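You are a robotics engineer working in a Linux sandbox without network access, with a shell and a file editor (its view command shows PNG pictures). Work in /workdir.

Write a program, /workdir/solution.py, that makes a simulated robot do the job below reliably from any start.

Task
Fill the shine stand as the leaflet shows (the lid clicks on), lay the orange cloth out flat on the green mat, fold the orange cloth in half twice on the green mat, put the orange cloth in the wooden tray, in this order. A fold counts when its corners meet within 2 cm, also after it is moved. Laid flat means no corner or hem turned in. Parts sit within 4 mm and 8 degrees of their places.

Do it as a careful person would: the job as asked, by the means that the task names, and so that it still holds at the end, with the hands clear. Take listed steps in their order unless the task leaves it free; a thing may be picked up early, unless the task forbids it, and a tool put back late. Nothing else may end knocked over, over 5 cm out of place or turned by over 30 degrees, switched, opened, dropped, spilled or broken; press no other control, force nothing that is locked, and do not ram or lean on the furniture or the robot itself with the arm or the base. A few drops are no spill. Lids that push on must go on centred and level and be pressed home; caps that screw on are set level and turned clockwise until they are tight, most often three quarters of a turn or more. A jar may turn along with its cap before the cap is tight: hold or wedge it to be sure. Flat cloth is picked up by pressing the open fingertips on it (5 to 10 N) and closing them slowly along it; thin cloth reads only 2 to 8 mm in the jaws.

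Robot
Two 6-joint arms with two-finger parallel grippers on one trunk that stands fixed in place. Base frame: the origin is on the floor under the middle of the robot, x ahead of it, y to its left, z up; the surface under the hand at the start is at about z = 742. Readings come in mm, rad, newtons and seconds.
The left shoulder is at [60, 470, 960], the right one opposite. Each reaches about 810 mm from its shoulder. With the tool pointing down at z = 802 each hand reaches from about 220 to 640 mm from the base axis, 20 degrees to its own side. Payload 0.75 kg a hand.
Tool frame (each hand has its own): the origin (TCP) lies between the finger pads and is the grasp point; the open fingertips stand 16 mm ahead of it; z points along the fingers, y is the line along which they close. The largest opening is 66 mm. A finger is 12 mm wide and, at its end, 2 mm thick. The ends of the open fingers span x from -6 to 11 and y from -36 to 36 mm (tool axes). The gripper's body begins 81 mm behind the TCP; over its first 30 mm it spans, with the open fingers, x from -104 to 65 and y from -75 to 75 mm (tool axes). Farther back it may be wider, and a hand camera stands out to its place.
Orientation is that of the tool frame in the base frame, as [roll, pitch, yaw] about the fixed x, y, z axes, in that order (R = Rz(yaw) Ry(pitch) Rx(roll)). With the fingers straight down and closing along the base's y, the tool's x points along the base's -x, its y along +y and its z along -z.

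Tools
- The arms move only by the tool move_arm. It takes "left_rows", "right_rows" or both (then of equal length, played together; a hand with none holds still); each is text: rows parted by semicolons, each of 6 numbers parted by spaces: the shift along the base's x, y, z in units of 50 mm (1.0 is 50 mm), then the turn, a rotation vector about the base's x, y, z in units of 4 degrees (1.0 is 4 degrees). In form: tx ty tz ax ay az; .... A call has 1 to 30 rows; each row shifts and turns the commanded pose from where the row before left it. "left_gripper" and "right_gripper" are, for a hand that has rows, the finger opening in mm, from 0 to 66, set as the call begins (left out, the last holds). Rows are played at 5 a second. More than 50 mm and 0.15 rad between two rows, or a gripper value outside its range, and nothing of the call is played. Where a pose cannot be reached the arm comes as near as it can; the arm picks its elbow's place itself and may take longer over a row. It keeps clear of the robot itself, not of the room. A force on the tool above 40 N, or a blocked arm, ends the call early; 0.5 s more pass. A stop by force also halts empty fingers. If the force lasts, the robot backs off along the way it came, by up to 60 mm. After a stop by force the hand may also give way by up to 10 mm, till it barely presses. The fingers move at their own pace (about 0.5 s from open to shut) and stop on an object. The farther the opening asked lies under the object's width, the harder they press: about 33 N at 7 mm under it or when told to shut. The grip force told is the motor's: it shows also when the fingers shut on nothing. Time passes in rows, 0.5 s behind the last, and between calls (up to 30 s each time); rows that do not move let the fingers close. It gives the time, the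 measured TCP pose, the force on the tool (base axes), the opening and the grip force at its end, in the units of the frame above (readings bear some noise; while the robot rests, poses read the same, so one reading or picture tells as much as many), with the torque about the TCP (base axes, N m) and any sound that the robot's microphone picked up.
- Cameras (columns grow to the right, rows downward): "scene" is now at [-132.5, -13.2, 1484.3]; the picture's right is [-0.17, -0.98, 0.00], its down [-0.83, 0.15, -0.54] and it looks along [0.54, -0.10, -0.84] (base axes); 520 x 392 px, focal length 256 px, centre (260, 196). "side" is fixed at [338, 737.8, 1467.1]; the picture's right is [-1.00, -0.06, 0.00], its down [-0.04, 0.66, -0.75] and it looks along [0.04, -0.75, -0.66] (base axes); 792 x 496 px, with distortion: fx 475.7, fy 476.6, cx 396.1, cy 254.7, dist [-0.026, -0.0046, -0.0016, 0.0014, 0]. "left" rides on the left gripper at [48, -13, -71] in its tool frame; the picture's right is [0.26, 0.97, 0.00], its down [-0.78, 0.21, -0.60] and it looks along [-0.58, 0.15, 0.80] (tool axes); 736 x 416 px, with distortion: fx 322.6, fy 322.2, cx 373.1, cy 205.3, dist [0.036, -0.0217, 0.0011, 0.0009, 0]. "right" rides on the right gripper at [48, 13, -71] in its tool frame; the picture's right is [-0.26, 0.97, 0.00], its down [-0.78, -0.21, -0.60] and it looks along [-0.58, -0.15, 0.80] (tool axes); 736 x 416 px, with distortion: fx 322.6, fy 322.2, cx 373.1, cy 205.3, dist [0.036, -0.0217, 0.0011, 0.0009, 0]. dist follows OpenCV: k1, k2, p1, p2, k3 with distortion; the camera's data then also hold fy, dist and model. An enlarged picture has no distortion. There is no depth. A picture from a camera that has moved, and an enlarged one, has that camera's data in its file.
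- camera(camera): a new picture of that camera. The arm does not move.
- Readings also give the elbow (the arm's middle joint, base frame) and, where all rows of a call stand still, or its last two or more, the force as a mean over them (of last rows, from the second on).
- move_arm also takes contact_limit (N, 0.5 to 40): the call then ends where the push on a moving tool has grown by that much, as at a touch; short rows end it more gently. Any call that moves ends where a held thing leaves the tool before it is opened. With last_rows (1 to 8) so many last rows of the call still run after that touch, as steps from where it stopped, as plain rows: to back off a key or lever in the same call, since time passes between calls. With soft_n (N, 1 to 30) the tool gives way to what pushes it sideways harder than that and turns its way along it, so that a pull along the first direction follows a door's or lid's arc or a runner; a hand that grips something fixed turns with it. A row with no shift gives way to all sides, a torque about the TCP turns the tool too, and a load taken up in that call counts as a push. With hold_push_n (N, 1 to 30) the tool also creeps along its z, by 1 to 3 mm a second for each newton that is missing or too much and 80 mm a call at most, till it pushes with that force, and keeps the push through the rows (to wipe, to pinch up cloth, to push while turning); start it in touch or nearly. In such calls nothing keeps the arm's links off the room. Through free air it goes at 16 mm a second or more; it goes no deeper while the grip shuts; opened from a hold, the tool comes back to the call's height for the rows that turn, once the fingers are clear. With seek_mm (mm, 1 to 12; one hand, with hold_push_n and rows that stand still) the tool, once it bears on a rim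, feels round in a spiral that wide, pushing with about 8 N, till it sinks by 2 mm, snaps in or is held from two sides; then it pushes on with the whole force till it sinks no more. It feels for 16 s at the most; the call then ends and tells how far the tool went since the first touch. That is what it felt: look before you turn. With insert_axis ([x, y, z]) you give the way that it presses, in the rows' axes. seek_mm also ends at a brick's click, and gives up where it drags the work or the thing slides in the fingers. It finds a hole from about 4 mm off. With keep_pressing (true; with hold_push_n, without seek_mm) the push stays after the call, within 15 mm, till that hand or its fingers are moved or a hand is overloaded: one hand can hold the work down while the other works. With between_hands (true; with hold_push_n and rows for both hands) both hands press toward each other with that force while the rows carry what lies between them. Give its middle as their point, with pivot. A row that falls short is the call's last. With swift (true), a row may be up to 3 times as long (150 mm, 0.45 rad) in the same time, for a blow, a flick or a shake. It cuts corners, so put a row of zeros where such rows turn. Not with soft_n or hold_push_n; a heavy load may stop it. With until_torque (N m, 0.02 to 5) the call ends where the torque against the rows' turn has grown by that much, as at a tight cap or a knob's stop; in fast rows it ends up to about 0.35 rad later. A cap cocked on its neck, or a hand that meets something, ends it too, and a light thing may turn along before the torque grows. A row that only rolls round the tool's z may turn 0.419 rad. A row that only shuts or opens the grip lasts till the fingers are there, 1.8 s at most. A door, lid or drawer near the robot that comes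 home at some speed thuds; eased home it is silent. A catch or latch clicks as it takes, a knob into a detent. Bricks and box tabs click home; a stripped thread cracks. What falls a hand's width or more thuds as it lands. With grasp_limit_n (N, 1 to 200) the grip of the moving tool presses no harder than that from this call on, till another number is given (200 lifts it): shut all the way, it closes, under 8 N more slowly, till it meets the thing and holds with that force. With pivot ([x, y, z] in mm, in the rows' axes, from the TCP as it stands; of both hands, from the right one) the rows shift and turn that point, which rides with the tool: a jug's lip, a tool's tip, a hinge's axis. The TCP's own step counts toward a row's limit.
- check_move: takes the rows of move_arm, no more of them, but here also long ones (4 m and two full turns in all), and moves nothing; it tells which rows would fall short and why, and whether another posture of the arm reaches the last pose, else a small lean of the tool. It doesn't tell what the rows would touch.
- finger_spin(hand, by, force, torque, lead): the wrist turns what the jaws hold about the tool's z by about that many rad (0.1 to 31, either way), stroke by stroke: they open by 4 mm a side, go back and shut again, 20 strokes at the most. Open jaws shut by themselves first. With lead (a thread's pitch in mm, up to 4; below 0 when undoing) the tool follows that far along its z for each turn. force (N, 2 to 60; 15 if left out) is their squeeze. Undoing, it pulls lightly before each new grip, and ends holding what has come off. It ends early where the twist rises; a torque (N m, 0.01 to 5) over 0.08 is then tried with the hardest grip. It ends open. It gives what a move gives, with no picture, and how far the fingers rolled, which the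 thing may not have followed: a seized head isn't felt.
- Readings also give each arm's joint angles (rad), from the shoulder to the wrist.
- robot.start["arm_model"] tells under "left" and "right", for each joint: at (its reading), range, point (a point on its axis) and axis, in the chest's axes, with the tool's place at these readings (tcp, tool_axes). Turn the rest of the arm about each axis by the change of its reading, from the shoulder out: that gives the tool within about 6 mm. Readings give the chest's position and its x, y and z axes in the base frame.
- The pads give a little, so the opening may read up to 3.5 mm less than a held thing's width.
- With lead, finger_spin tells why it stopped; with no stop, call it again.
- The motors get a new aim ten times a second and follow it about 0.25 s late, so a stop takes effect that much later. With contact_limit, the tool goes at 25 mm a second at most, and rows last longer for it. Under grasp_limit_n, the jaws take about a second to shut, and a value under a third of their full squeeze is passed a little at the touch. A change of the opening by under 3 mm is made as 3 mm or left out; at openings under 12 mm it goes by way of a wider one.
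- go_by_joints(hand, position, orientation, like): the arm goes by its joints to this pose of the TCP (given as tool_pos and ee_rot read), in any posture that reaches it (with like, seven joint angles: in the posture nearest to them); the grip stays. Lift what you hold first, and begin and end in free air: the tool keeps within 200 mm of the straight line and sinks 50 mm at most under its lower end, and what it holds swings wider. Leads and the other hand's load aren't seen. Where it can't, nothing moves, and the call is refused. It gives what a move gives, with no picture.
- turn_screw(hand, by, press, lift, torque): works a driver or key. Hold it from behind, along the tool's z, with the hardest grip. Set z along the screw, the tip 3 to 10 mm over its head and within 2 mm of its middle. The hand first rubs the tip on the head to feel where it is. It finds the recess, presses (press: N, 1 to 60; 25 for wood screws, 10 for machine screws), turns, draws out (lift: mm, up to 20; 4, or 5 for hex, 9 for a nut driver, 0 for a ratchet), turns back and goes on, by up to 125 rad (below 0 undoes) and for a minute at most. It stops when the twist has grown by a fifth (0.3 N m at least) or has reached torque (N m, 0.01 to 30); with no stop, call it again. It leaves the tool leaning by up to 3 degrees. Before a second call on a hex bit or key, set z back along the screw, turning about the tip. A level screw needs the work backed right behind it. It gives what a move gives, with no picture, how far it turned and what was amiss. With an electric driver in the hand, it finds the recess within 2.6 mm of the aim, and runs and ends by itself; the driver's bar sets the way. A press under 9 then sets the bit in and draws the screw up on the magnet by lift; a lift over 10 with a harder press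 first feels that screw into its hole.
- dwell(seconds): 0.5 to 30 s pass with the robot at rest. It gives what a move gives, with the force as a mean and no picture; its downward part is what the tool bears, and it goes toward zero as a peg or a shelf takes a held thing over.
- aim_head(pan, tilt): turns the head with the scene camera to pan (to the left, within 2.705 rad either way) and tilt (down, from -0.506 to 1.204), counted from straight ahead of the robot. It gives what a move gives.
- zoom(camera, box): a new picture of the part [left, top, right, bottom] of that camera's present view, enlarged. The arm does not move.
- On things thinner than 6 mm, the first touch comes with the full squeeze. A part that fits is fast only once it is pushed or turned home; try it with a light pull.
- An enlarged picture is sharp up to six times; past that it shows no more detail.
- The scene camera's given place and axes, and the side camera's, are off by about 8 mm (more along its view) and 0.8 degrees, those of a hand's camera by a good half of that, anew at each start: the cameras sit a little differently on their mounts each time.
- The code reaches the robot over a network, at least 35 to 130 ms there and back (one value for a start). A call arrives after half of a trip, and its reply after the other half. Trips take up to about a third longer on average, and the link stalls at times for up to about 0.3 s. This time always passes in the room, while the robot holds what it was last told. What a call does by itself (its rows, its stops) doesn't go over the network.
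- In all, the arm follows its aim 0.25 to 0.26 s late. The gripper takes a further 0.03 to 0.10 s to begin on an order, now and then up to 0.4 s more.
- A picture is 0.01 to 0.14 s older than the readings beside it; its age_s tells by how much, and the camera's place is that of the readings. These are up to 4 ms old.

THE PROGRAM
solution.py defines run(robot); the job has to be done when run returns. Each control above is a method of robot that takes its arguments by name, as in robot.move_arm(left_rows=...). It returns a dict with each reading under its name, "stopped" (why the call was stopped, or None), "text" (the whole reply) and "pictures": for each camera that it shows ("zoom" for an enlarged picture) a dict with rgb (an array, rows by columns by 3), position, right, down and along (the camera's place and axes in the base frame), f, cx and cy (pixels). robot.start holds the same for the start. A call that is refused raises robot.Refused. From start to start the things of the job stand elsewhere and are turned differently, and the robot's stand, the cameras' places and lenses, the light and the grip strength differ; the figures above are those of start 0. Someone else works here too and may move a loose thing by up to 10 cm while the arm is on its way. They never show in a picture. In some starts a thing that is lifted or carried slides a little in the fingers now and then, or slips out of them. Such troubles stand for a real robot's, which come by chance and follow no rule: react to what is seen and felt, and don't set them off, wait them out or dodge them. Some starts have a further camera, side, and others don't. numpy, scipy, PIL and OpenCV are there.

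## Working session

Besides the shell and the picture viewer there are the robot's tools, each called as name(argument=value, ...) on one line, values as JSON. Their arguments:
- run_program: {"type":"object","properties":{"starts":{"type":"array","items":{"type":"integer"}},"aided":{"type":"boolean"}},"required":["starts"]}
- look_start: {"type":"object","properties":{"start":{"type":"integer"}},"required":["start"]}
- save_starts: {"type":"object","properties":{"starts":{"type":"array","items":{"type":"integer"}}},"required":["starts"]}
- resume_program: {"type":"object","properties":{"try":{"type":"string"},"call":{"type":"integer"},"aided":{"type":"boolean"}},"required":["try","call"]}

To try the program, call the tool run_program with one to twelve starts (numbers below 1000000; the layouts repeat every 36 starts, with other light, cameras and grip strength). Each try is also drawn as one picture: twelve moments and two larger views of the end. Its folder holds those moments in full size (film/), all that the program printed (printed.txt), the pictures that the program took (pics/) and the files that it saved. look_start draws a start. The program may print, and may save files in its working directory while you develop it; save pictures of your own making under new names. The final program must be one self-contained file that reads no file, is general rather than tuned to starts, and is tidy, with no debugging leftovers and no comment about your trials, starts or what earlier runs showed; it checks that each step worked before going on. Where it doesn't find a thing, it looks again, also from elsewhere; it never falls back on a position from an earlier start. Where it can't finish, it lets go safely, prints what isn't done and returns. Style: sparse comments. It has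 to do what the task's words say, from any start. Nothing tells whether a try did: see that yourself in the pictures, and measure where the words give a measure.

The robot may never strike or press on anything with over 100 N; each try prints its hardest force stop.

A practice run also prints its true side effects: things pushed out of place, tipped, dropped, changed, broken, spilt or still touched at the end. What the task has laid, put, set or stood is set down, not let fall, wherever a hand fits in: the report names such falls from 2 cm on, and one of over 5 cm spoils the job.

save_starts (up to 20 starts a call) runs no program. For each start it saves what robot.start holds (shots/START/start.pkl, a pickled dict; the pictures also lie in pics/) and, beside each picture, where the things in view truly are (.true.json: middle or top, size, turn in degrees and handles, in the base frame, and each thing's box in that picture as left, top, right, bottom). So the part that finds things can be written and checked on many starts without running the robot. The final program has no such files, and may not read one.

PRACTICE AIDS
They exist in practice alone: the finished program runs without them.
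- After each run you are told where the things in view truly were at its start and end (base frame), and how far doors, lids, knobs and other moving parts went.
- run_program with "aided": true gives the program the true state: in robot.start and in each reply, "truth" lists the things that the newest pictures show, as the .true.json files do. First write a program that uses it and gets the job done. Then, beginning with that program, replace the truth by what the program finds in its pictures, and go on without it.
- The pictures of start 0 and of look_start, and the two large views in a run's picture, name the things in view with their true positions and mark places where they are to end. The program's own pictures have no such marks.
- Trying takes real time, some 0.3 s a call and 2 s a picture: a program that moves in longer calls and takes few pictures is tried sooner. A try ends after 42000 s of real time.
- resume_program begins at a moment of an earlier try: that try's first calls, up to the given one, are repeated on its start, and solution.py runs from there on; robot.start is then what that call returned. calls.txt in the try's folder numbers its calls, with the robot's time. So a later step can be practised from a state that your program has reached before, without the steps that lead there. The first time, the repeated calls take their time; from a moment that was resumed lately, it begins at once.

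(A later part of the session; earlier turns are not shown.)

View /workdir/tmp/v.png

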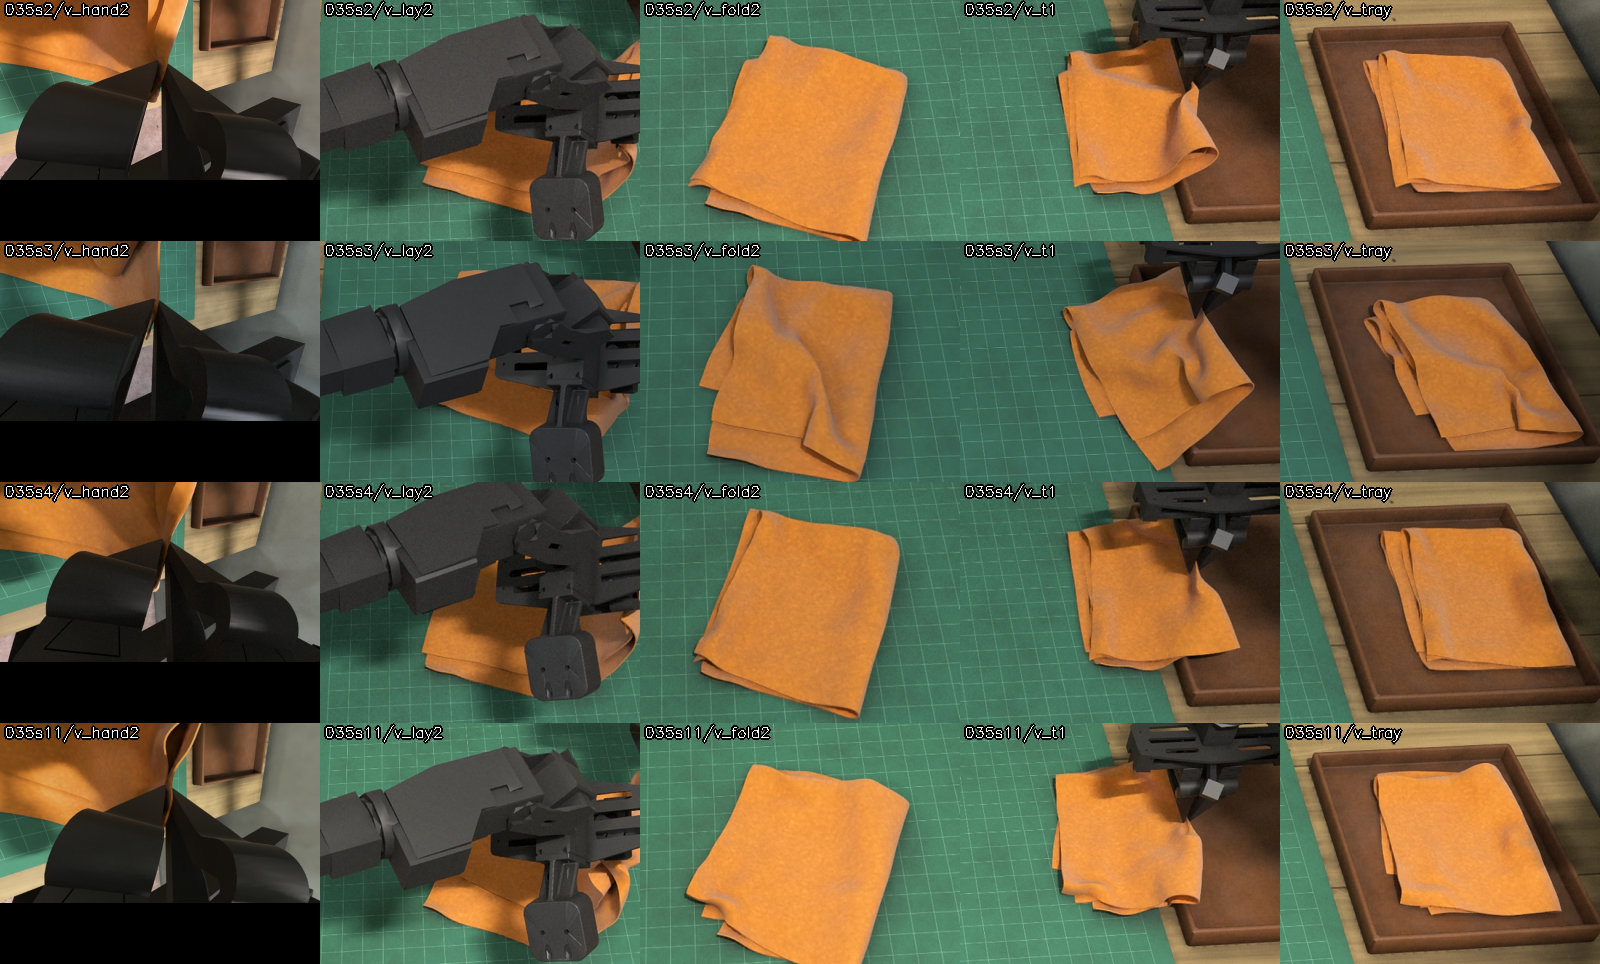

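```bash
cd /workdir && wc -l src/*.py && cat solution.py
```

```text
  216 src/calib.py
   53 src/clear.py
   96 src/clothvis.py
  489 src/core.py
  103 src/devlib.py
  105 src/exp.py
   36 src/exp2.py
   82 src/exp3.py
   34 src/exp4.py
   53 src/exp5.py
   58 src/exp6.py
   41 src/exp7.py
  309 src/fill.py
   34 src/pair.py
  186 src/things.py
 1895 total
import sys; sys.path.insert(0,'/workdir/src')
from exp7 import *
def run(robot):
    rig,mat=begin(robot); n=start_no()
    k,t={2:({},{}),3:(dict(near=14,far=26),dict(high=70)),4:(dict(far=26,o=46),dict(o=40,force=7)),11:(dict(how=('steps',30),over=16,far=26),dict(o=22,high=38))}[n]
    try:
        s=flat3(rig,mat); checkpoint(rig,mat,'flat')
        s=e1(rig,mat,s,over=5); checkpoint(rig,mat,'fold1')
        s=e2(rig,mat,s,**{'how':('air',30),**k}); checkpoint(rig,mat,'fold2')
        t1(rig,mat,s,**t)
    except Trouble as e: log('TROUBLE',e)
```

```bash
cd /workdir && cat src/core.py
```

```text
import copy

import cv2
import numpy as np
from scipy import ndimage
from scipy.optimize import least_squares
from scipy.spatial.transform import Rotation

# ---------------------------------------------------------------- geometry (mm, rad)

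UP = np.array([0.0, 0.0, 1.0])
TOOL_DOWN = np.diag([-1.0, 1.0, -1.0])
POSE_SCALE = np.array([1, 1, 1, 0.003, 0.003, 0.003])
MAT_Z = 742.0
TABLE_Z = MAT_Z - 2


def rot(vector):
    return cv2.Rodrigues(np.asarray(vector, float))[0]


def rotvec(matrix):
    return Rotation.from_matrix(matrix).as_rotvec()


def rot_y(angle):
    c, s = np.cos(angle), np.sin(angle)
    return np.array([[c, 0, s], [0, 1, 0], [-s, 0, c]])


def rot_z(angle):
    c, s = np.cos(angle), np.sin(angle)
    return np.array([[c, -s, 0], [s, c, 0], [0, 0, 1]])


def norm(vector):
    return np.linalg.norm(vector, axis=-1)


def unit(vector):
    vector = np.asarray(vector, float)
    return vector / (norm(vector)[..., None] + 1e-12)


def wrap(angle, period=2 * np.pi):
    return (angle + period / 2) % period - period / 2


def heading(vector):
    return np.arctan2(vector[1], vector[0])


def towards(angle):
    return np.array([np.cos(angle), np.sin(angle), 0.0])


def at_height(point, z):
    return np.array([point[0], point[1], z], float)


def meet_level(origin, rays, z):
    return origin + rays * ((z - origin[2]) / np.minimum(rays[..., 2], -0.02))[..., None]


def segment(a, b, count):
    """Points along a line, and its direction at each."""
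    a, b = np.array(a, float), np.array(b, float)
    steps = (np.arange(count)[:, None] + 0.5) / count
    return a + steps * (b - a), np.tile(unit(b - a), (count, 1))


def join(curves):
    return [np.concatenate(column) for column in zip(*curves)]


def rectangle(centre, half_x, half_y, count, trim=0.0):
    signs = np.array([[1, 1, 0], [-1, 1, 0], [-1, -1, 0], [1, -1, 0]])
    corners = centre + signs * [half_x, half_y, 0]
    return join(segment(a + trim * unit(b - a), b - trim * unit(b - a), count)
                for a, b in zip(corners, np.roll(corners, -1, 0)))


def circle(centre, radius, count):
    a = np.arange(count) * 2 * np.pi / count
    return (centre + radius * np.c_[np.cos(a), np.sin(a), 0 * a],
            np.c_[-np.sin(a), np.cos(a), 0 * a])


def box_distance(points, half, radius):
    """Signed distance in the plane from a rectangle that is grown by radius."""
    out = np.abs(points[..., :2]) - half
    return norm(np.maximum(out, 0)) + np.minimum(out.max(-1), 0) - radius


class Pose:
    def __init__(self, position, axes=None):
        self.p = np.array(position, float)
        self.R = np.eye(3) if axes is None else axes

    def __matmul__(self, other):
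        return Pose(self.apply(other.p), self.R @ other.R)

    def apply(self, points):
        return np.asarray(points, float) @ self.R.T + self.p

    def local(self, points):
        return (np.asarray(points, float) - self.p) @ self.R

    def inverse(self):
        return Pose(-self.p @ self.R, self.R.T)

    def shifted(self, shift):
        return Pose(self.p + shift, self.R)

    def moved(self, twist):
        return Pose(self.p + twist[:3], rot(twist[3:6]) @ self.R)

    def twist_to(self, other):
        return np.r_[other.p - self.p, rotvec(other.R @ self.R.T)]

    @property
    def yaw(self):
        return heading(self.R[:, 1]) - np.pi / 2


class Trouble(Exception):
    """A step that could not be done."""


# ---------------------------------------------------------------- pictures

class View:
    """A picture with the camera that took it."""

    def __init__(self, picture):
        self.rgb = picture["rgb"]
        u, _, v = np.linalg.svd(np.c_[picture["right"], picture["down"], picture["along"]])
        self.pose = Pose(picture["position"], u @ v)
        self.focal = np.array([picture["f"], picture.get("fy", picture["f"])])
        self.centre = np.array([picture["cx"], picture["cy"]]) - 0.5
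        self.dist = np.array(picture.get("dist", np.zeros(5)), float)
        self.size = np.array(self.rgb.shape[1::-1])
        self.hidden = np.zeros(self.rgb.shape[:2], np.uint8)

    def placed(self, pose):
        view = copy.copy(self)
        view.pose = pose
        return view

    def moved(self, twist):
        return self.placed(self.pose.moved(twist))

    def project(self, points):
        local = self.pose.local(points)
        depth = np.maximum(local[..., 2], 1e-3)
        x, y = local[..., 0] / depth, local[..., 1] / depth
        if self.dist.any():
            k1, k2, p1, p2, k3 = self.dist
            r = np.minimum(x * x + y * y, 2.2)
            gain = 1 + r * (k1 + r * (k2 + r * k3))
            a, b = np.clip(x, -2, 2), np.clip(y, -2, 2)
            x = x * gain + 2 * p1 * a * b + p2 * (r + 2 * a * a)
            y = y * gain + p1 * (r + 2 * b * b) + 2 * p2 * a * b
        return np.stack([x, y], -1) * self.focal + self.centre

    def rays(self, pixels):
        flat = (np.asarray(pixels, float) - self.centre) / self.focal
        if self.dist.any():
            flat = cv2.undistortPoints(flat.reshape(-1, 1, 2), np.eye(3), self.dist).reshape(flat.shape)
        return np.concatenate([flat, np.ones(flat.shape[:-1] + (1,))], -1) @ self.pose.R.T

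    def on_level(self, pixels, z):
        return meet_level(self.pose.p, self.rays(pixels), z)

    def inside(self, pixels, margin=0):
        return ((pixels >= margin) & (pixels <= self.size - 1 - margin)).all(-1)

    def scale(self, points):
        """Pixels to the millimetre."""
        return self.focal[0] / np.maximum(self.pose.local(points)[..., 2], 1.0)

    def across(self, points, tangents):
        """Pixels of points on a curve, and the curve's normals in the picture."""
        pixels = self.project(points)
        along = unit(self.project(points + 0.2 * tangents) - pixels)
        return pixels, np.c_[-along[:, 1], along[:, 0]]


def sample(image, pixels):
    shape = pixels.shape[:-1]
    grid = np.clip(pixels, -9999, 9999).reshape(-1, shape[-1], 2).astype(np.float32)
    values = cv2.remap(image, grid[..., 0], grid[..., 1], cv2.INTER_LINEAR, borderMode=cv2.BORDER_REPLICATE)
    return values.reshape(shape + image.shape[2:])


def blur(image, sigma):
    return cv2.GaussianBlur(image.astype(np.float32), (0, 0), sigma)


def disc(radius):
    return cv2.getStructuringElement(cv2.MORPH_ELLIPSE, (2 * int(radius) + 1,) * 2)


def profiles(image, pixels, normals, offsets, spread=(0,)):
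    """The image across a curve at each of its pixels, averaged a little along it."""
    along = np.c_[normals[:, 1], -normals[:, 0]][:, None]
    lines = pixels[:, None] + offsets[:, None] * normals[:, None]
    return np.mean([sample(image, lines + step * along) for step in spread], 0)


def peaks(scores, offsets):
    """Offset and height of the highest peak in each row."""
    best = np.clip(scores.argmax(1), 1, len(offsets) - 2)
    a, b, c = (scores[np.arange(len(scores)), best + k] for k in (-1, 0, 1))
    part = np.clip(0.5 * (a - c) / np.minimum(a - 2 * b + c, -1e-9), -1, 1)
    return offsets[best] + part * (offsets[1] - offsets[0]), np.where((b >= a) & (b >= c), b, 0)


def greenness(rgb):
    smooth = blur(rgb, 0.7) + 6
    red, green, blue = np.moveaxis(smooth, -1, 0)
    return (green - red - 2 * np.maximum(blue - 1.15 * green, 0)) / (green + red)


def largest_blob(mask):
    count, labels, stats, _ = cv2.connectedComponentsWithStats(mask.astype(np.uint8))
    if count < 2:
        return np.zeros(mask.shape, np.uint8)
    return (labels == 1 + stats[1:, cv2.CC_STAT_AREA].argmax()).astype(np.uint8)


def outline(mask):
    contours = cv2.findContours(mask.astype(np.uint8), cv2.RETR_EXTERNAL, cv2.CHAIN_APPROX_NONE)[0]
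    return max(contours, key=cv2.contourArea)[:, 0].astype(float)


def solve(residuals, start, scale, **options):
    """Robust least squares with steps sized by scale."""
    scale = np.asarray(scale, float)

    def jacobian(x):
        here = residuals(x)
        return np.array([(residuals(x + step) - here) / step.sum() for step in np.diag(scale * 0.1)]).T

    options = {"loss": "soft_l1", "max_nfev": 25, "xtol": 1e-4, "ftol": 1e-5, **options}
    return least_squares(residuals, start, jacobian, x_scale=scale, **options)


# ---------------------------------------------------------------- arms

UPPER_ARM, ELBOW_OFFSET, FOREARM, HAND = 305.85, 0.196, 300.0, 200.0
STIFFNESS = np.array([300e3, 300e3, 220e3, 100e3, 100e3, 30e3])  # N mm / rad
FINGERTIP = np.array([3.0, 0.0, 16.0])
# Calibration: joint zeros, camera shift and turn on its mount, shift of the shoulder.
CALIBRATION_SPREAD = np.array([0.025, 0.01, 0.01, 0.05, 0.04, 0.05, 4, 4, 4, 0.008, 0.008, 0.008, 14, 14, 2.5])


class Arm:
    def __init__(self, side, start):
        self.side = side
        model = start["arm_model"][side]
        self.shoulder = np.round(np.add(model["point"][1], start["chest position"]))
        self.sense = np.sign(model["axis"][0][2])
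        self.limits = np.delete(model["range"], 2, 0)
        self.calibration = np.zeros(15)
        # How far each joint's command has to lead it while it turns backward, and forward.
        self.lead = np.array([[-3, -26, -23, -4, -5, -8], [3, -4, 0, 4, 5, 8]]) / 1000
        self.drift = np.zeros(6)
        self.push = np.zeros(3)
        self.read(start)
        self.mount_as_read = self.reading.inverse() @ View(start["pictures"][side]).pose
        self.command = self.reading
        self.aim = self.pose

    def read(self, reply):
        axes = Rotation.from_euler("xyz", reply[self.side + "_ee_rot"]).as_matrix()
        self.reading = Pose(reply[self.side + "_tool_pos"], axes)
        self.joints = self.inverse(self.reading, np.delete(reply[self.side + "_joint angles"], 2))
        self.opening = reply[self.side + "_opening"]
        self.force = np.array(reply.get(self.side + "_mean force", reply[self.side + "_force"]))

    def chain(self, q):
        """Tool pose, and a point and the direction of each joint's axis."""
        waist = rot_z(self.sense * q[0])
        elbow = self.shoulder + waist @ rot_y(q[1] + ELBOW_OFFSET) @ UP * UPPER_ARM
        forearm = waist @ rot_y(q[1] + q[2]) @ rot_z(self.sense * q[3])
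        wrist = elbow + forearm[:, 2] * FOREARM
        axes = forearm @ rot_y(q[4]) @ rot_z(self.sense * q[5])
        points = [self.shoulder, self.shoulder, elbow, wrist, wrist, wrist]
        directions = [self.sense * UP, waist[:, 1], waist[:, 1], self.sense * forearm[:, 2],
                      forearm[:, 1], self.sense * axes[:, 2]]
        return Pose(wrist + axes[:, 2] * HAND, axes), np.array(points), np.array(directions)

    def forward(self, q):
        return self.chain(q)[0]

    def inverse(self, pose, near=None):
        wrist = pose.p - pose.R[:, 2] * HAND - self.shoulder
        span = min(norm(wrist), UPPER_ARM + FOREARM - 0.01)
        lift = np.arccos((span ** 2 + UPPER_ARM ** 2 - FOREARM ** 2) / (2 * span * UPPER_ARM))
        bend = np.arccos((span ** 2 - UPPER_ARM ** 2 - FOREARM ** 2) / (2 * UPPER_ARM * FOREARM))
        q0 = heading(wrist)
        q1 = np.arctan2(norm(wrist[:2]), wrist[2]) - lift - ELBOW_OFFSET
        q2 = bend + ELBOW_OFFSET
        m = (rot_z(q0) @ rot_y(q1 + q2)).T @ pose.R
        q3, q4, q5 = heading(m[:, 2]), np.arccos(np.clip(m[2, 2], -1, 1)), np.arctan2(m[2, 1], -m[2, 0])
        if near is not None and near[4] < 0:
            q3, q4, q5 = wrap(q3 + np.pi), -q4, wrap(q5 + np.pi)
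        return np.array([self.sense * q0, q1, q2, self.sense * q3, q4, self.sense * q5])

    def true_pose(self, q, calibration):
        return self.forward(q + calibration[:6]).shifted(calibration[12:])

    def mount(self, calibration):
        return self.mount_as_read.moved(calibration[6:12])

    def camera(self, q, calibration):
        return self.true_pose(q, calibration) @ self.mount(calibration)

    @property
    def pose(self):
        return self.true_pose(self.joints, self.calibration)

    def joints_for(self, pose):
        return self.inverse(pose.shifted(-self.calibration[12:])) - self.calibration[:6]

    def reaches(self, pose, margin=12.0):
        wrist = pose.p - pose.R[:, 2] * HAND - self.calibration[12:]
        return norm(wrist - self.shoulder) < UPPER_ARM + FOREARM - margin

    def overreach(self, wrists, ways):
        """By about how many mm the wrist's places, with the tool along ways, lie beyond easy reach."""
        wrists = wrists - self.shoulder - self.calibration[12:]
        span, out = norm(wrists), unit(wrists * [1, 1, 0])
        lift = np.arccos(np.minimum(span / (UPPER_ARM + FOREARM), 1))
        pitch = np.arccos(wrists[..., 2] / span)
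        forearm = out * np.sin(pitch + lift)[..., None] + UP * np.cos(pitch + lift)[..., None]
        bend = np.arccos(np.clip((forearm * ways).sum(-1), -1, 1))
        return np.max([0 * span, span - UPPER_ARM - FOREARM + 14, 200 * (0.2 - bend),
                       150 * (pitch - lift - ELBOW_OFFSET - self.calibration[1] - self.limits[1, 1] + 0.04)], 0)

    def can_take(self, pose):
        q = self.joints_for(pose)
        return (self.reaches(pose) and q[4] > 0.25
                and (q > self.limits[:, 0] + 0.08).all() and (q < self.limits[:, 1] - 0.08).all())

    def outward(self, point):
        return heading(np.asarray(point) - self.shoulder)

    def tool(self, point, yaw, lean=0.0):
        """The tool at point, turned by yaw, its fingers leaning away from the shoulder."""
        out = self.outward(point)
        return Pose(point, rot_z(out) @ rot_y(-lean) @ rot_z(yaw - out) @ TOOL_DOWN)

    @property
    def home(self):
        return self.tool(self.shoulder + [230, 0, 70], 0.0)

    def easy_tool(self, point, yaw, lean=0.0):
        """Like tool, but leaning further where the arm would not reach."""
        while lean < 1.5 and not self.reaches(self.tool(point, yaw, lean), 25):
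            lean += 0.03
        return self.tool(point, yaw, lean)

    def give(self, pose):
        """How far each joint yields to a force at the tool."""
        _, points, directions = self.chain(self.joints_for(pose))
        return np.cross(directions, pose.p - points) / STIFFNESS[:, None]

    def straining(self, pose, force):
        """The pose to aim at so as to push with force while held at pose."""
        return self.true_pose(self.joints_for(pose) + self.give(pose) @ force, self.calibration)

    def row(self, pose, push):
        """The next row, allowing for the sag, friction and give of the joints."""
        q, levers = self.joints_for(pose), self.give(pose)
        change = q - self.joints_for(self.aim) + levers @ (push - self.push)
        self.drift = np.clip(self.drift + change / 0.0015, -1, 1)
        backward, forward = self.lead[0] - [0, 0.02 * (np.sin(q[1]) - 0.2), 0, 0, 0, 0], self.lead[1]
        lead = backward + (forward - backward) * (self.drift + 1) / 2
        twist = self.command.twist_to(self.forward(q + lead + levers @ push))
        twist /= max(1, norm(twist[:3]) / 49.5, norm(twist[3:]) / 0.148)
        self.command, self.aim, self.push = self.command.moved(twist), pose, push
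        return " ".join("%.5f" % v for v in np.r_[twist[:3] / 50, np.degrees(twist[3:]) / 4])

    def learn(self):
        """Adapts the leads to what a move in free air fell short by."""
        miss = np.clip(self.joints_for(self.aim) - self.joints, -0.008, 0.008)
        self.lead += 0.45 * miss * np.array([self.drift < -0.7, self.drift > 0.7])

    def restart(self, command):
        self.aim, self.command, self.push, self.drift = self.pose, command, np.zeros(3), np.zeros(6)

    def line(self, start, goal, count):
        """Poses along a straight line; the tool turns the way that the wrist allows."""
        def split(pose):
            swing = np.cross(-UP, pose.R[:, 2])
            swing = unit(swing) * np.arccos(np.clip(-pose.R[2, 2], -1, 1))
            out = self.outward(pose.p)
            return np.r_[pose.p, swing, out + wrap(Pose(pose.p, rot(-swing) @ pose.R).yaw - out)]

        a, b = split(start), split(goal)
        count = max(count, int(np.ceil(norm((b - a)[3:]) / 0.125)))
        return [Pose(v[:3], rot(v[3:6]) @ rot_z(v[6]) @ TOOL_DOWN) for v in np.linspace(a, b, count + 1)[1:]]


class Rig:
    """The robot, in a frame in which the mat lies level."""

    def __init__(self, robot):
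        self.robot = robot
        self.left, self.right = self.arms = [Arm(side, robot.start) for side in ("left", "right")]
        self.head = None
        self.reply = robot.start
        self.snaps = 0

    def take(self, reply):
        self.reply = reply
        self.snaps += any(line.startswith("heard") and ("snap" in line or "click" in line)
                          for line in reply["text"].splitlines())
        for arm in self.arms:
            arm.read(reply)
        return reply

    def play(self, paths, grip=None, push=None, free=True, **options):
        """Plays equally long lists of poses; each hand's push (N) goes over to push on the way."""
        count = len(next(iter(paths.values())))
        pushes = {arm: np.linspace(arm.push, np.zeros(3) if push is None else push, count + 1)[1:] for arm in paths}
        for first in range(0, count, 30):
            call = dict(options)
            for arm, poses in paths.items():
                rows = map(arm.row, poses[first:first + 30], pushes[arm][first:first + 30])
                call[arm.side + "_rows"] = ";".join(rows)
                if grip is not None:
                    call[arm.side + "_gripper"] = float(grip)
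            reply = self.take(self.robot.move_arm(**call))
            if reply["stopped"] or "out of reach" in reply["text"]:
                for arm in paths:
                    self.jump(arm, arm.pose.shifted(2 * UP))
                return False
        if free and push is None:
            for arm in paths:
                arm.learn()
        return True

    def move(self, routes, step=40.0, rows=1, rest=0, **options):
        """Moves each hand through its list of poses in straight lines, step mm a row."""
        paths = {arm: [arm.aim] for arm in routes}
        for goals in zip(*routes.values()):
            legs = [(arm, paths[arm][-1], goal) for arm, goal in zip(routes, goals)]
            count = max(len(arm.line(a, b, max(rows, int(np.ceil(norm(b.p - a.p) / step))))) for arm, a, b in legs)
            for arm, a, b in legs:
                paths[arm] += arm.line(a, b, count)
        return self.play({arm: path[1:] + path[-1:] * rest for arm, path in paths.items()}, **options)

    def settle(self, goals, tolerance=1.0, tries=4):
        """Corrects the hands in free air until they are at their goals."""
        for _ in range(tries):
            off = [arm for arm, goal in goals.items()
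                   if norm(arm.pose.twist_to(goal) * [1, 1, 0.5, 50, 50, 20]) > tolerance]
            if not off:
                break
            for arm in off:
                arm.aim, arm.drift = arm.pose, np.zeros(6)
            self.move({arm: [goals[arm]] for arm in off}, step=10, rest=1)

    def jump(self, arm, pose):
        """An absolute move, after which the commanded pose is known."""
        q = arm.joints_for(pose) + arm.lead.mean(0)
        command = arm.forward(q)
        try:
            done = not self.take(self.robot.go_by_joints(
                hand=arm.side, position=command.p.tolist(), like=np.insert(q, 2, 0).tolist(),
                orientation=Rotation.from_matrix(command.R).as_euler("xyz").tolist()))["stopped"]
        except self.robot.Refused:
            done = False
        arm.restart(command if done else arm.reading)
        return done

    def park(self, *arms):
        self.move({arm: [arm.home] for arm in arms or self.arms})

    def head_view(self, point, radius):
        """An enlarged picture from the head that reaches radius mm to each side of point."""
        size = self.head.size
        half = np.minimum(radius * self.head.scale(point) * size / size[0], size / 2)
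        centre = np.clip(self.head.project(point), half, size - half)
        box = [float(v) for v in np.r_[centre - half, centre + half]]
        return View(self.robot.zoom(camera="scene", box=box)["pictures"]["zoom"]).placed(self.head.pose)
```

```bash
cd /workdir && cat src/exp5.py src/exp6.py src/exp7.py
```

```text
from exp4 import *
def flat3(rig,mat,o=40,m=-4,side=16,yc=-160):
    L,R=rig.arms
    for k in range(3):
        s=see_cloth(rig,mat)
        cs=sorted([c for c in s.corners if c.angle<2 and c.bluntness<5],key=lambda c:c.p[0])
        pairs=[(a,b) for a in cs for b in cs if 230<(b.index-a.index)%len(s.edge)<340]
        a,b=min(pairs,key=lambda p:p[0].p[0]+p[1].p[0]-(p[0].p[1]-p[1].p[1]))
        g={}
        for arm,c,sg in((L,a,1),(R,b,-1)):
            h=c.inward+sg*np.pi/4
            g[arm]=tip_pose(arm,c.p+towards(h)*(m+o/2)+towards(h-sg*np.pi/2)*side+UP*1.5,h+sg*np.pi/2)
        pinch(rig,g,o)
        ok=rig.move({a:[g[a].shifted(UP*40)] for a in g},step=15); st(rig,'lift')
        if ok and min(L.opening,R.opening)>1.2: break
        rig.move({a:[a.aim.shifted(UP*60)] for a in g},grip=36)
        for a in g: rig.jump(a,a.home)
    H=Hem(rig,(L,R),254); G=mat@Pose([max(-222,237-mat.p[0]),np.clip(yc-mat.p[1],-66,48),0]); far=392-max(0,(norm((G.apply([392,127,0])-L.shoulder)[:2])-790)*1.3)
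    H.go(H.at(G,170,200),H.at(G,230,350),H.at(G,far,346),step=30,rest=7)
    H.go(H.at(G,far,329),H.at(G,far-60,274),H.at(G,66,40),H.at(G,41,12),step=25)
    H.go(H.at(G,36,1.5),rows=2,free=False); H.go(H.at(G,36,1.5),push=-UP*3)
    H.go(H.at(G,12,1.5),grip=o+4,rows=2,push=-UP*3); H.leave(G,12)
    s=see_cloth(rig,mat); ctruth(rig,'flat'); cv2.imwrite('v_flat.png',s.view.rgb[...,::-1]); return s
def frame(a,b): return Pose(at_height((a+b)/2,MAT_Z),rot_z(heading(a-b)-np.pi/2))
def over(H,G,r,T,h,x=-30):
    H.go(H.at(G,x-.6*r,.8*T),H.at(G,x-.3*r,.56*T),H.at(G,x-.09*r,.3*T),H.at(G,x,h),step=15)
def g1(rig,mat,s,dy=-8,turn=2,h=18,x=-32,wide=24,end=18):
    L,R=rig.arms; nl,nr,fr,fl=[c.p for c in s.extremes()]; E=frame(nl,nr); H=Hem(rig,(L,R),norm(nl-nr)-32)
    if not H.take(E): raise Trouble('pinch')
    W=Pose([522,-165,MAT_Z]); r=133; T=140; xh=-314+.43*T
    H.go(H.at(W,(W.local(E.p)[0]+16+xh)/2,T*.7),H.at(W,xh,T),H.at(W,-36-r,T),step=20,rest=2)
    snap(rig,'f1apex',W.apply([-60,0,0]),230); ctruth(rig,'apex'); c=true_corners(rig,mat); B=frame(c[0],c[1]); G=B@Pose([0,dy,0],rot_z(rad(turn)))
    over(H,G,r,T,h,x); unroll(H,G,x,h,wide,end)
    H.go({a:a.aim.shifted(UP*50) for a in H.arms},step=15); H.leave(G,0)
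    return result(rig,mat,'fold1',G.apply([-85,0,0]),1)
def on_edge(s,F,x,sign):
    q=F.local(s.edge); q=q[(abs(q[:,0]-x)<5)&(q[:,1]*sign>0)]; return at_height(F.apply([x,sign*(sign*q[:,1]).max(),0]),MAT_Z)
def rel(rig,mat,tag):
    c=true_corners(rig,mat); t=rig.robot.truth['orange cloth']
    log('RESULT',tag,spread(c,2),'NR,NL,FL',(c[[2,3,0]]-c[1]).round().astype(int).tolist(),t['lies_open'],t['top_z'])
def g2(rig,mat,s,near=22,far=18,h=21,x=-32,wide=26,end=18,o=40,m=-4):
    L,R=rig.arms; nl,nr,fr,fl=[c.p for c in s.extremes()]; S=frame(nl,nr); c=true_corners(rig,mat)
    a,b=on_edge(s,S,S.local(c[[0,3]])[:,0].min()-far,1),on_edge(s,S,near,1)
    E=frame(a,b); H=Hem(rig,(R,L),norm(a-b)); log('span',H.span,a,b); corner=E.local(c[[0,3]].mean(0))
    ok=H.take(E,o,m,2.5); log('RESULT grip %.1f %.1f'%(R.opening,L.opening))
    if not ok: raise Trouble('pinch')
    r=103; T=110; xf=150; xh=xf-254+.43*T
    H.go(H.at(E,(16+xh)/2,T*.7),H.at(E,xh,T),H.at(E,xf-36-r,T),step=20,rest=2)
    snap(rig,'f2apex',E.apply([xf-60,0,0]),200); ctruth(rig,'apex'); c=true_corners(rig,mat)
    G=E@Pose(at_height(E.local(c[[1,2]].mean(0))-corner,0))
    over(H,G,r,T,h,x); st(rig,'over'); unroll(H,G,x,h,wide,end)
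    H.go({a:a.aim.shifted(UP*50) for a in H.arms},step=15); H.leave(G,0)
    s=see_cloth(rig,mat,G.apply([-70,0,0]),140); cv2.imwrite('v_fold2.png',s.view.rgb[...,::-1]); rel(rig,mat,'fold2'); return s
from exp5 import *
def comb(H,G,sg,hang,run,drop,step,half):
    "lays the free end at G's origin, moving along sg * x"
    A=lambda x,z:H.at(G,sg*x,z)
    H.go(A(drop-run,hang+40),step=30,rest=5)
    H.go(A(drop-run,hang+24),A(drop+8,hang-drop),A(half+8,hang-half+12),step=step,rest=1)
def spread_hem(H,G,z,force=3,o=44,d=36):
    H.go(H.at(G,d,z),step=8,rows=2,free=False); H.go(H.at(G,d,z),push=-UP*force)
    H.go(H.at(G,d-o/2-2,z),grip=o,rows=2,push=-UP*force)
def d1b(rig,mat,s,tries,force=3,m=-4,dy=-6):
    L,R=rig.arms; nl,nr,fr,fl=[c.p for c in s.extremes()]; E=frame(nl,nr); H=Hem(rig,(L,R),norm(nl-nr)-32)
    if not H.take(E,m=m): raise Trouble('pinch')
    G=Pose([340,-165,MAT_Z])
    H.go(H.at(E,110,170),H.at(E,130,300),H.at(E,120,352),step=30)
    for k,t in enumerate(tries):
        if k: H.go(H.at(G,60,290),H.at(G,20,354),step=30)
        comb(H,G,1,314,*t,175); snap(rig,'lay%d'%k,G.apply([40,0,0]),200); ctruth(rig,'lay %s'%(t,))
    c=true_corners(rig,mat); G=frame(c[0],c[1])@Pose([0,dy,0],rot_z(-rad(2))); d=36; r=135
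    H.go(H.at(G,d+.62*r,.8*r),H.at(G,d+.32*r,.56*r),H.at(G,d+.1*r,.3*r),H.at(G,d+1,18),step=18)
    spread_hem(H,G,3,force); H.leave(G,12)
    return result(rig,mat,'fold1',G.apply([85,0,0]),1)
def pinch2(rig,g,force=7,steps=(0,),limit=200):
    rig.move({a:[g[a].shifted(UP*16)] for a in g})
    rig.settle({a:g[a].shifted(UP*14) for a in g},2.0,2)
    rig.move({a:[g[a]] for a in g},step=5,free=False)
    rig.move({a:[g[a]] for a in g},rows=2,push=-UP*force); t=rig.reply['t']
    for w in steps: rig.move({a:[g[a]] for a in g},push=-UP*force,grip=w,rows=1 if w else 2,grasp_limit_n=limit)
    st(rig,'closed %.1fs'%(rig.reply['t']-t),*g)
def take2(H,E,o=40,m=-4,z0=1.5,roll=0.,**k):
    x=m+o/2
    H.go(H.at(E,x,150,60),H.at(E,x,70,10),grip=o)
    pinch2(H.rig,H.at(E,x,z0,roll=roll),**k); H.span-=3
    ok=H.go(H.at(E,x,35),step=15); st(H.rig,'lift')
    return ok and min(a.opening for a in H.arms)>1.2
def let_go(H,G,how,z=3):
    kind,ro=how; ro=rad(ro); d=34; c,s=np.cos(ro),np.sin(ro)
    P=lambda o,x=d,z=z:H.at(G,x-o/2*c,z+1+o/2*s,roll=ro)
    if kind=='steps':
        H.go(P(0,z=18),P(0),step=8,free=False)
        for o in (14,24,34,46): H.go(P(o),grip=o,free=False)
    elif kind=='air':
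        H.go(P(0,d-6,z+22*s),step=8); H.go(P(0,d-6,z+22*s),grip=44)
    elif kind=='back':
        H.go(P(0,12,18),P(0,12,z-1),step=8,free=False); H.go(P(0,12,z-1),push=-UP*3)
        for o in (14,26): H.go(P(0,12+o/2,z-1),grip=o,push=-UP*3)
    H.go({a:a.aim.shifted(-a.aim.R[:,2]*35) for a in H.arms},step=12)
def d1c(rig,mat,s,how,m=-4,dy=-6,**k):
    L,R=rig.arms; nl,nr,fr,fl=[c.p for c in s.extremes()]; E=frame(nl,nr); H=Hem(rig,(L,R),norm(nl-nr)-32)
    if not take2(H,E,m=m,**k): raise Trouble('pinch')
    G=Pose([385,-170,MAT_Z])
    H.go(H.at(E,110,170),H.at(E,130,300),H.at(E,120,352),step=30)
    comb(H,G,1,314,110,25,25,175); snap(rig,'lay',G.apply([0,0,0]),200); ctruth(rig,'lay')
    c=true_corners(rig,mat); G=frame(c[0],c[1])@Pose([0,dy,0],rot_z(-rad(2))); d=36; r=135; ro=rad(how[1])
    H.go(H.at(G,d+.62*r,.8*r),H.at(G,d+.32*r,.56*r,roll=ro/2),H.at(G,d+.1*r,.3*r,roll=ro),step=18)
    let_go(H,G,how); H.leave(G,40)
    s=result(rig,mat,'fold1',G.apply([85,0,0]),1)
    for n,y in(('l',135),('r',-135)): snap(rig,'c'+n,G.apply([20,y,0]),55)
    return s
from exp6 import *
def come_back(H,G,half,ro):
    d=36; r=half-40
    H.go(H.at(G,d+.62*r,.8*r),H.at(G,d+.32*r,.56*r,roll=ro/2),H.at(G,d+.1*r,.3*r+4,roll=ro),step=18)
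def e1(rig,mat,s,how=('air',35),over=7,dy=-9):
    L,R=rig.arms; nl,nr,fr,fl=[c.p for c in s.extremes()]; E=frame(nl,nr); H=Hem(rig,(L,R),norm(nl-nr)-32)
    if not take2(H,E): raise Trouble('pinch')
    G=Pose([388,-185,MAT_Z])
    H.go(H.at(E,110,170),H.at(E,130,300),H.at(E,120,352),step=30)
    comb(H,G,1,314,110,25,25,175); snap(rig,'lay',G.apply([0,0,0]),200)
    c=true_corners(rig,mat); G=frame(c[0],c[1])@Pose([-over,dy,0],rot_z(-rad(2)))
    come_back(H,G,175,rad(how[1])); let_go(H,G,how); H.leave(G,40)
    return result(rig,mat,'fold1',G.apply([85,0,0]),1)
def e2(rig,mat,s,near=20,far=16,m=-4,roll=-5,how=('air',35),over=7,o=40):
    L,R=rig.arms; nl,nr,fr,fl=[c.p for c in s.extremes()]; S=frame(fl,fr); c=true_corners(rig,mat)
    a,b=on_edge(s,S,-far,1),on_edge(s,S,S.local(c[[0,3]])[:,0].max()+near,1)
    E=frame(a,b); H=Hem(rig,(R,L),norm(a-b)); log('span',H.span,a,b); corner=E.local(c[[0,3]].mean(0))
    ok=take2(H,E,o,m,2.5,rad(roll)); log('RESULT grip %.1f %.1f'%(R.opening,L.opening)); handsnap(rig,'grip',L)
    if not ok: raise Trouble('pinch')
    G=Pose([388,10,MAT_Z],rot_z(rad(-110)))@Pose([45,87,0])
    H.go(H.at(E,80,140),H.at(E,100,250),H.at(E,100,300),step=25)
    comb(H,G,1,254,110,25,25,145); handsnap(rig,'hand2',L); snap(rig,'lay2',G.apply([0,0,0]),170); ctruth(rig,'lay2')
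    c=true_corners(rig,mat); q=G.local(c); log('RESULT lay2 NR-FR',(q[2]-q[1]).round(),'NL-FL',(q[3]-q[0]).round())
    G=G@Pose([q[[1,2],0].mean()-over,q[[1,2],1].mean()-corner[1],0])
    come_back(H,G,145,rad(how[1])); let_go(H,G,how,6); H.leave(G,40)
    s=see_cloth(rig,mat,G.apply([70,0,0]),140); cv2.imwrite('v_fold2.png',s.view.rgb[...,::-1]); rel(rig,mat,'fold2'); return s

def spine_frame(s,inward):
    "the middle of the packet's side that faces away from inward"
    centre,size,angle=cv2.minAreaRect(s.edge[:,:2].astype(np.float32)); yaw=inward+wrap(rad(angle)-inward,np.pi/2)
    F=Pose(at_height(centre,MAT_Z),rot_z(yaw)); q=F.local(s.edge); mid=q[(abs(q[:,1])<15)&(q[:,0]<0)]
    return F@Pose([np.median(mid[:,0]),0,0])
def t1(rig,mat,s,o=30,m=-4,z0=4,roll=-8,force=4,high=48,out=30):
    R=rig.right; S=spine_frame(s,rad(70)); T=Pose(mat.apply([-30,-350,3]),rot_z(mat.yaw+np.pi/2))
    P=lambda F,x,z,ro=0:finger_pose(F,F.apply([x,0,z]),-1,0,rad(ro))
    rig.move({R:[P(S,m+o/2,120),P(S,m+o/2,50,roll)]},grip=o)
    pinch2(rig,{R:P(S,m+o/2,z0,roll)},force); log('RESULT grip %.1f'%R.opening); snap(rig,'t0',S.apply([60,0,0]),150); rel(rig,mat,'pinched')
    rig.move({R:[P(S,0,25),P(S,-25,high),P(T,165,high),P(T,90,high)]},step=15); snap(rig,'t1',T.apply([150,0,0]),170)
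    rig.move({R:[P(T,0,high-8),P(T,-62,22,out/2),P(T,-68,14,out)]},step=15); snap(rig,'t2',T.p,170)
    rig.move({R:[R.aim]},grip=30); rig.move({R:[R.aim.shifted(-R.aim.R[:,2]*80)]},step=15); rig.move({R:[R.tool([200,-650,1000],-.5)]})
    snap(rig,'tray',T.p,170); rel(rig,mat,'tray')
```

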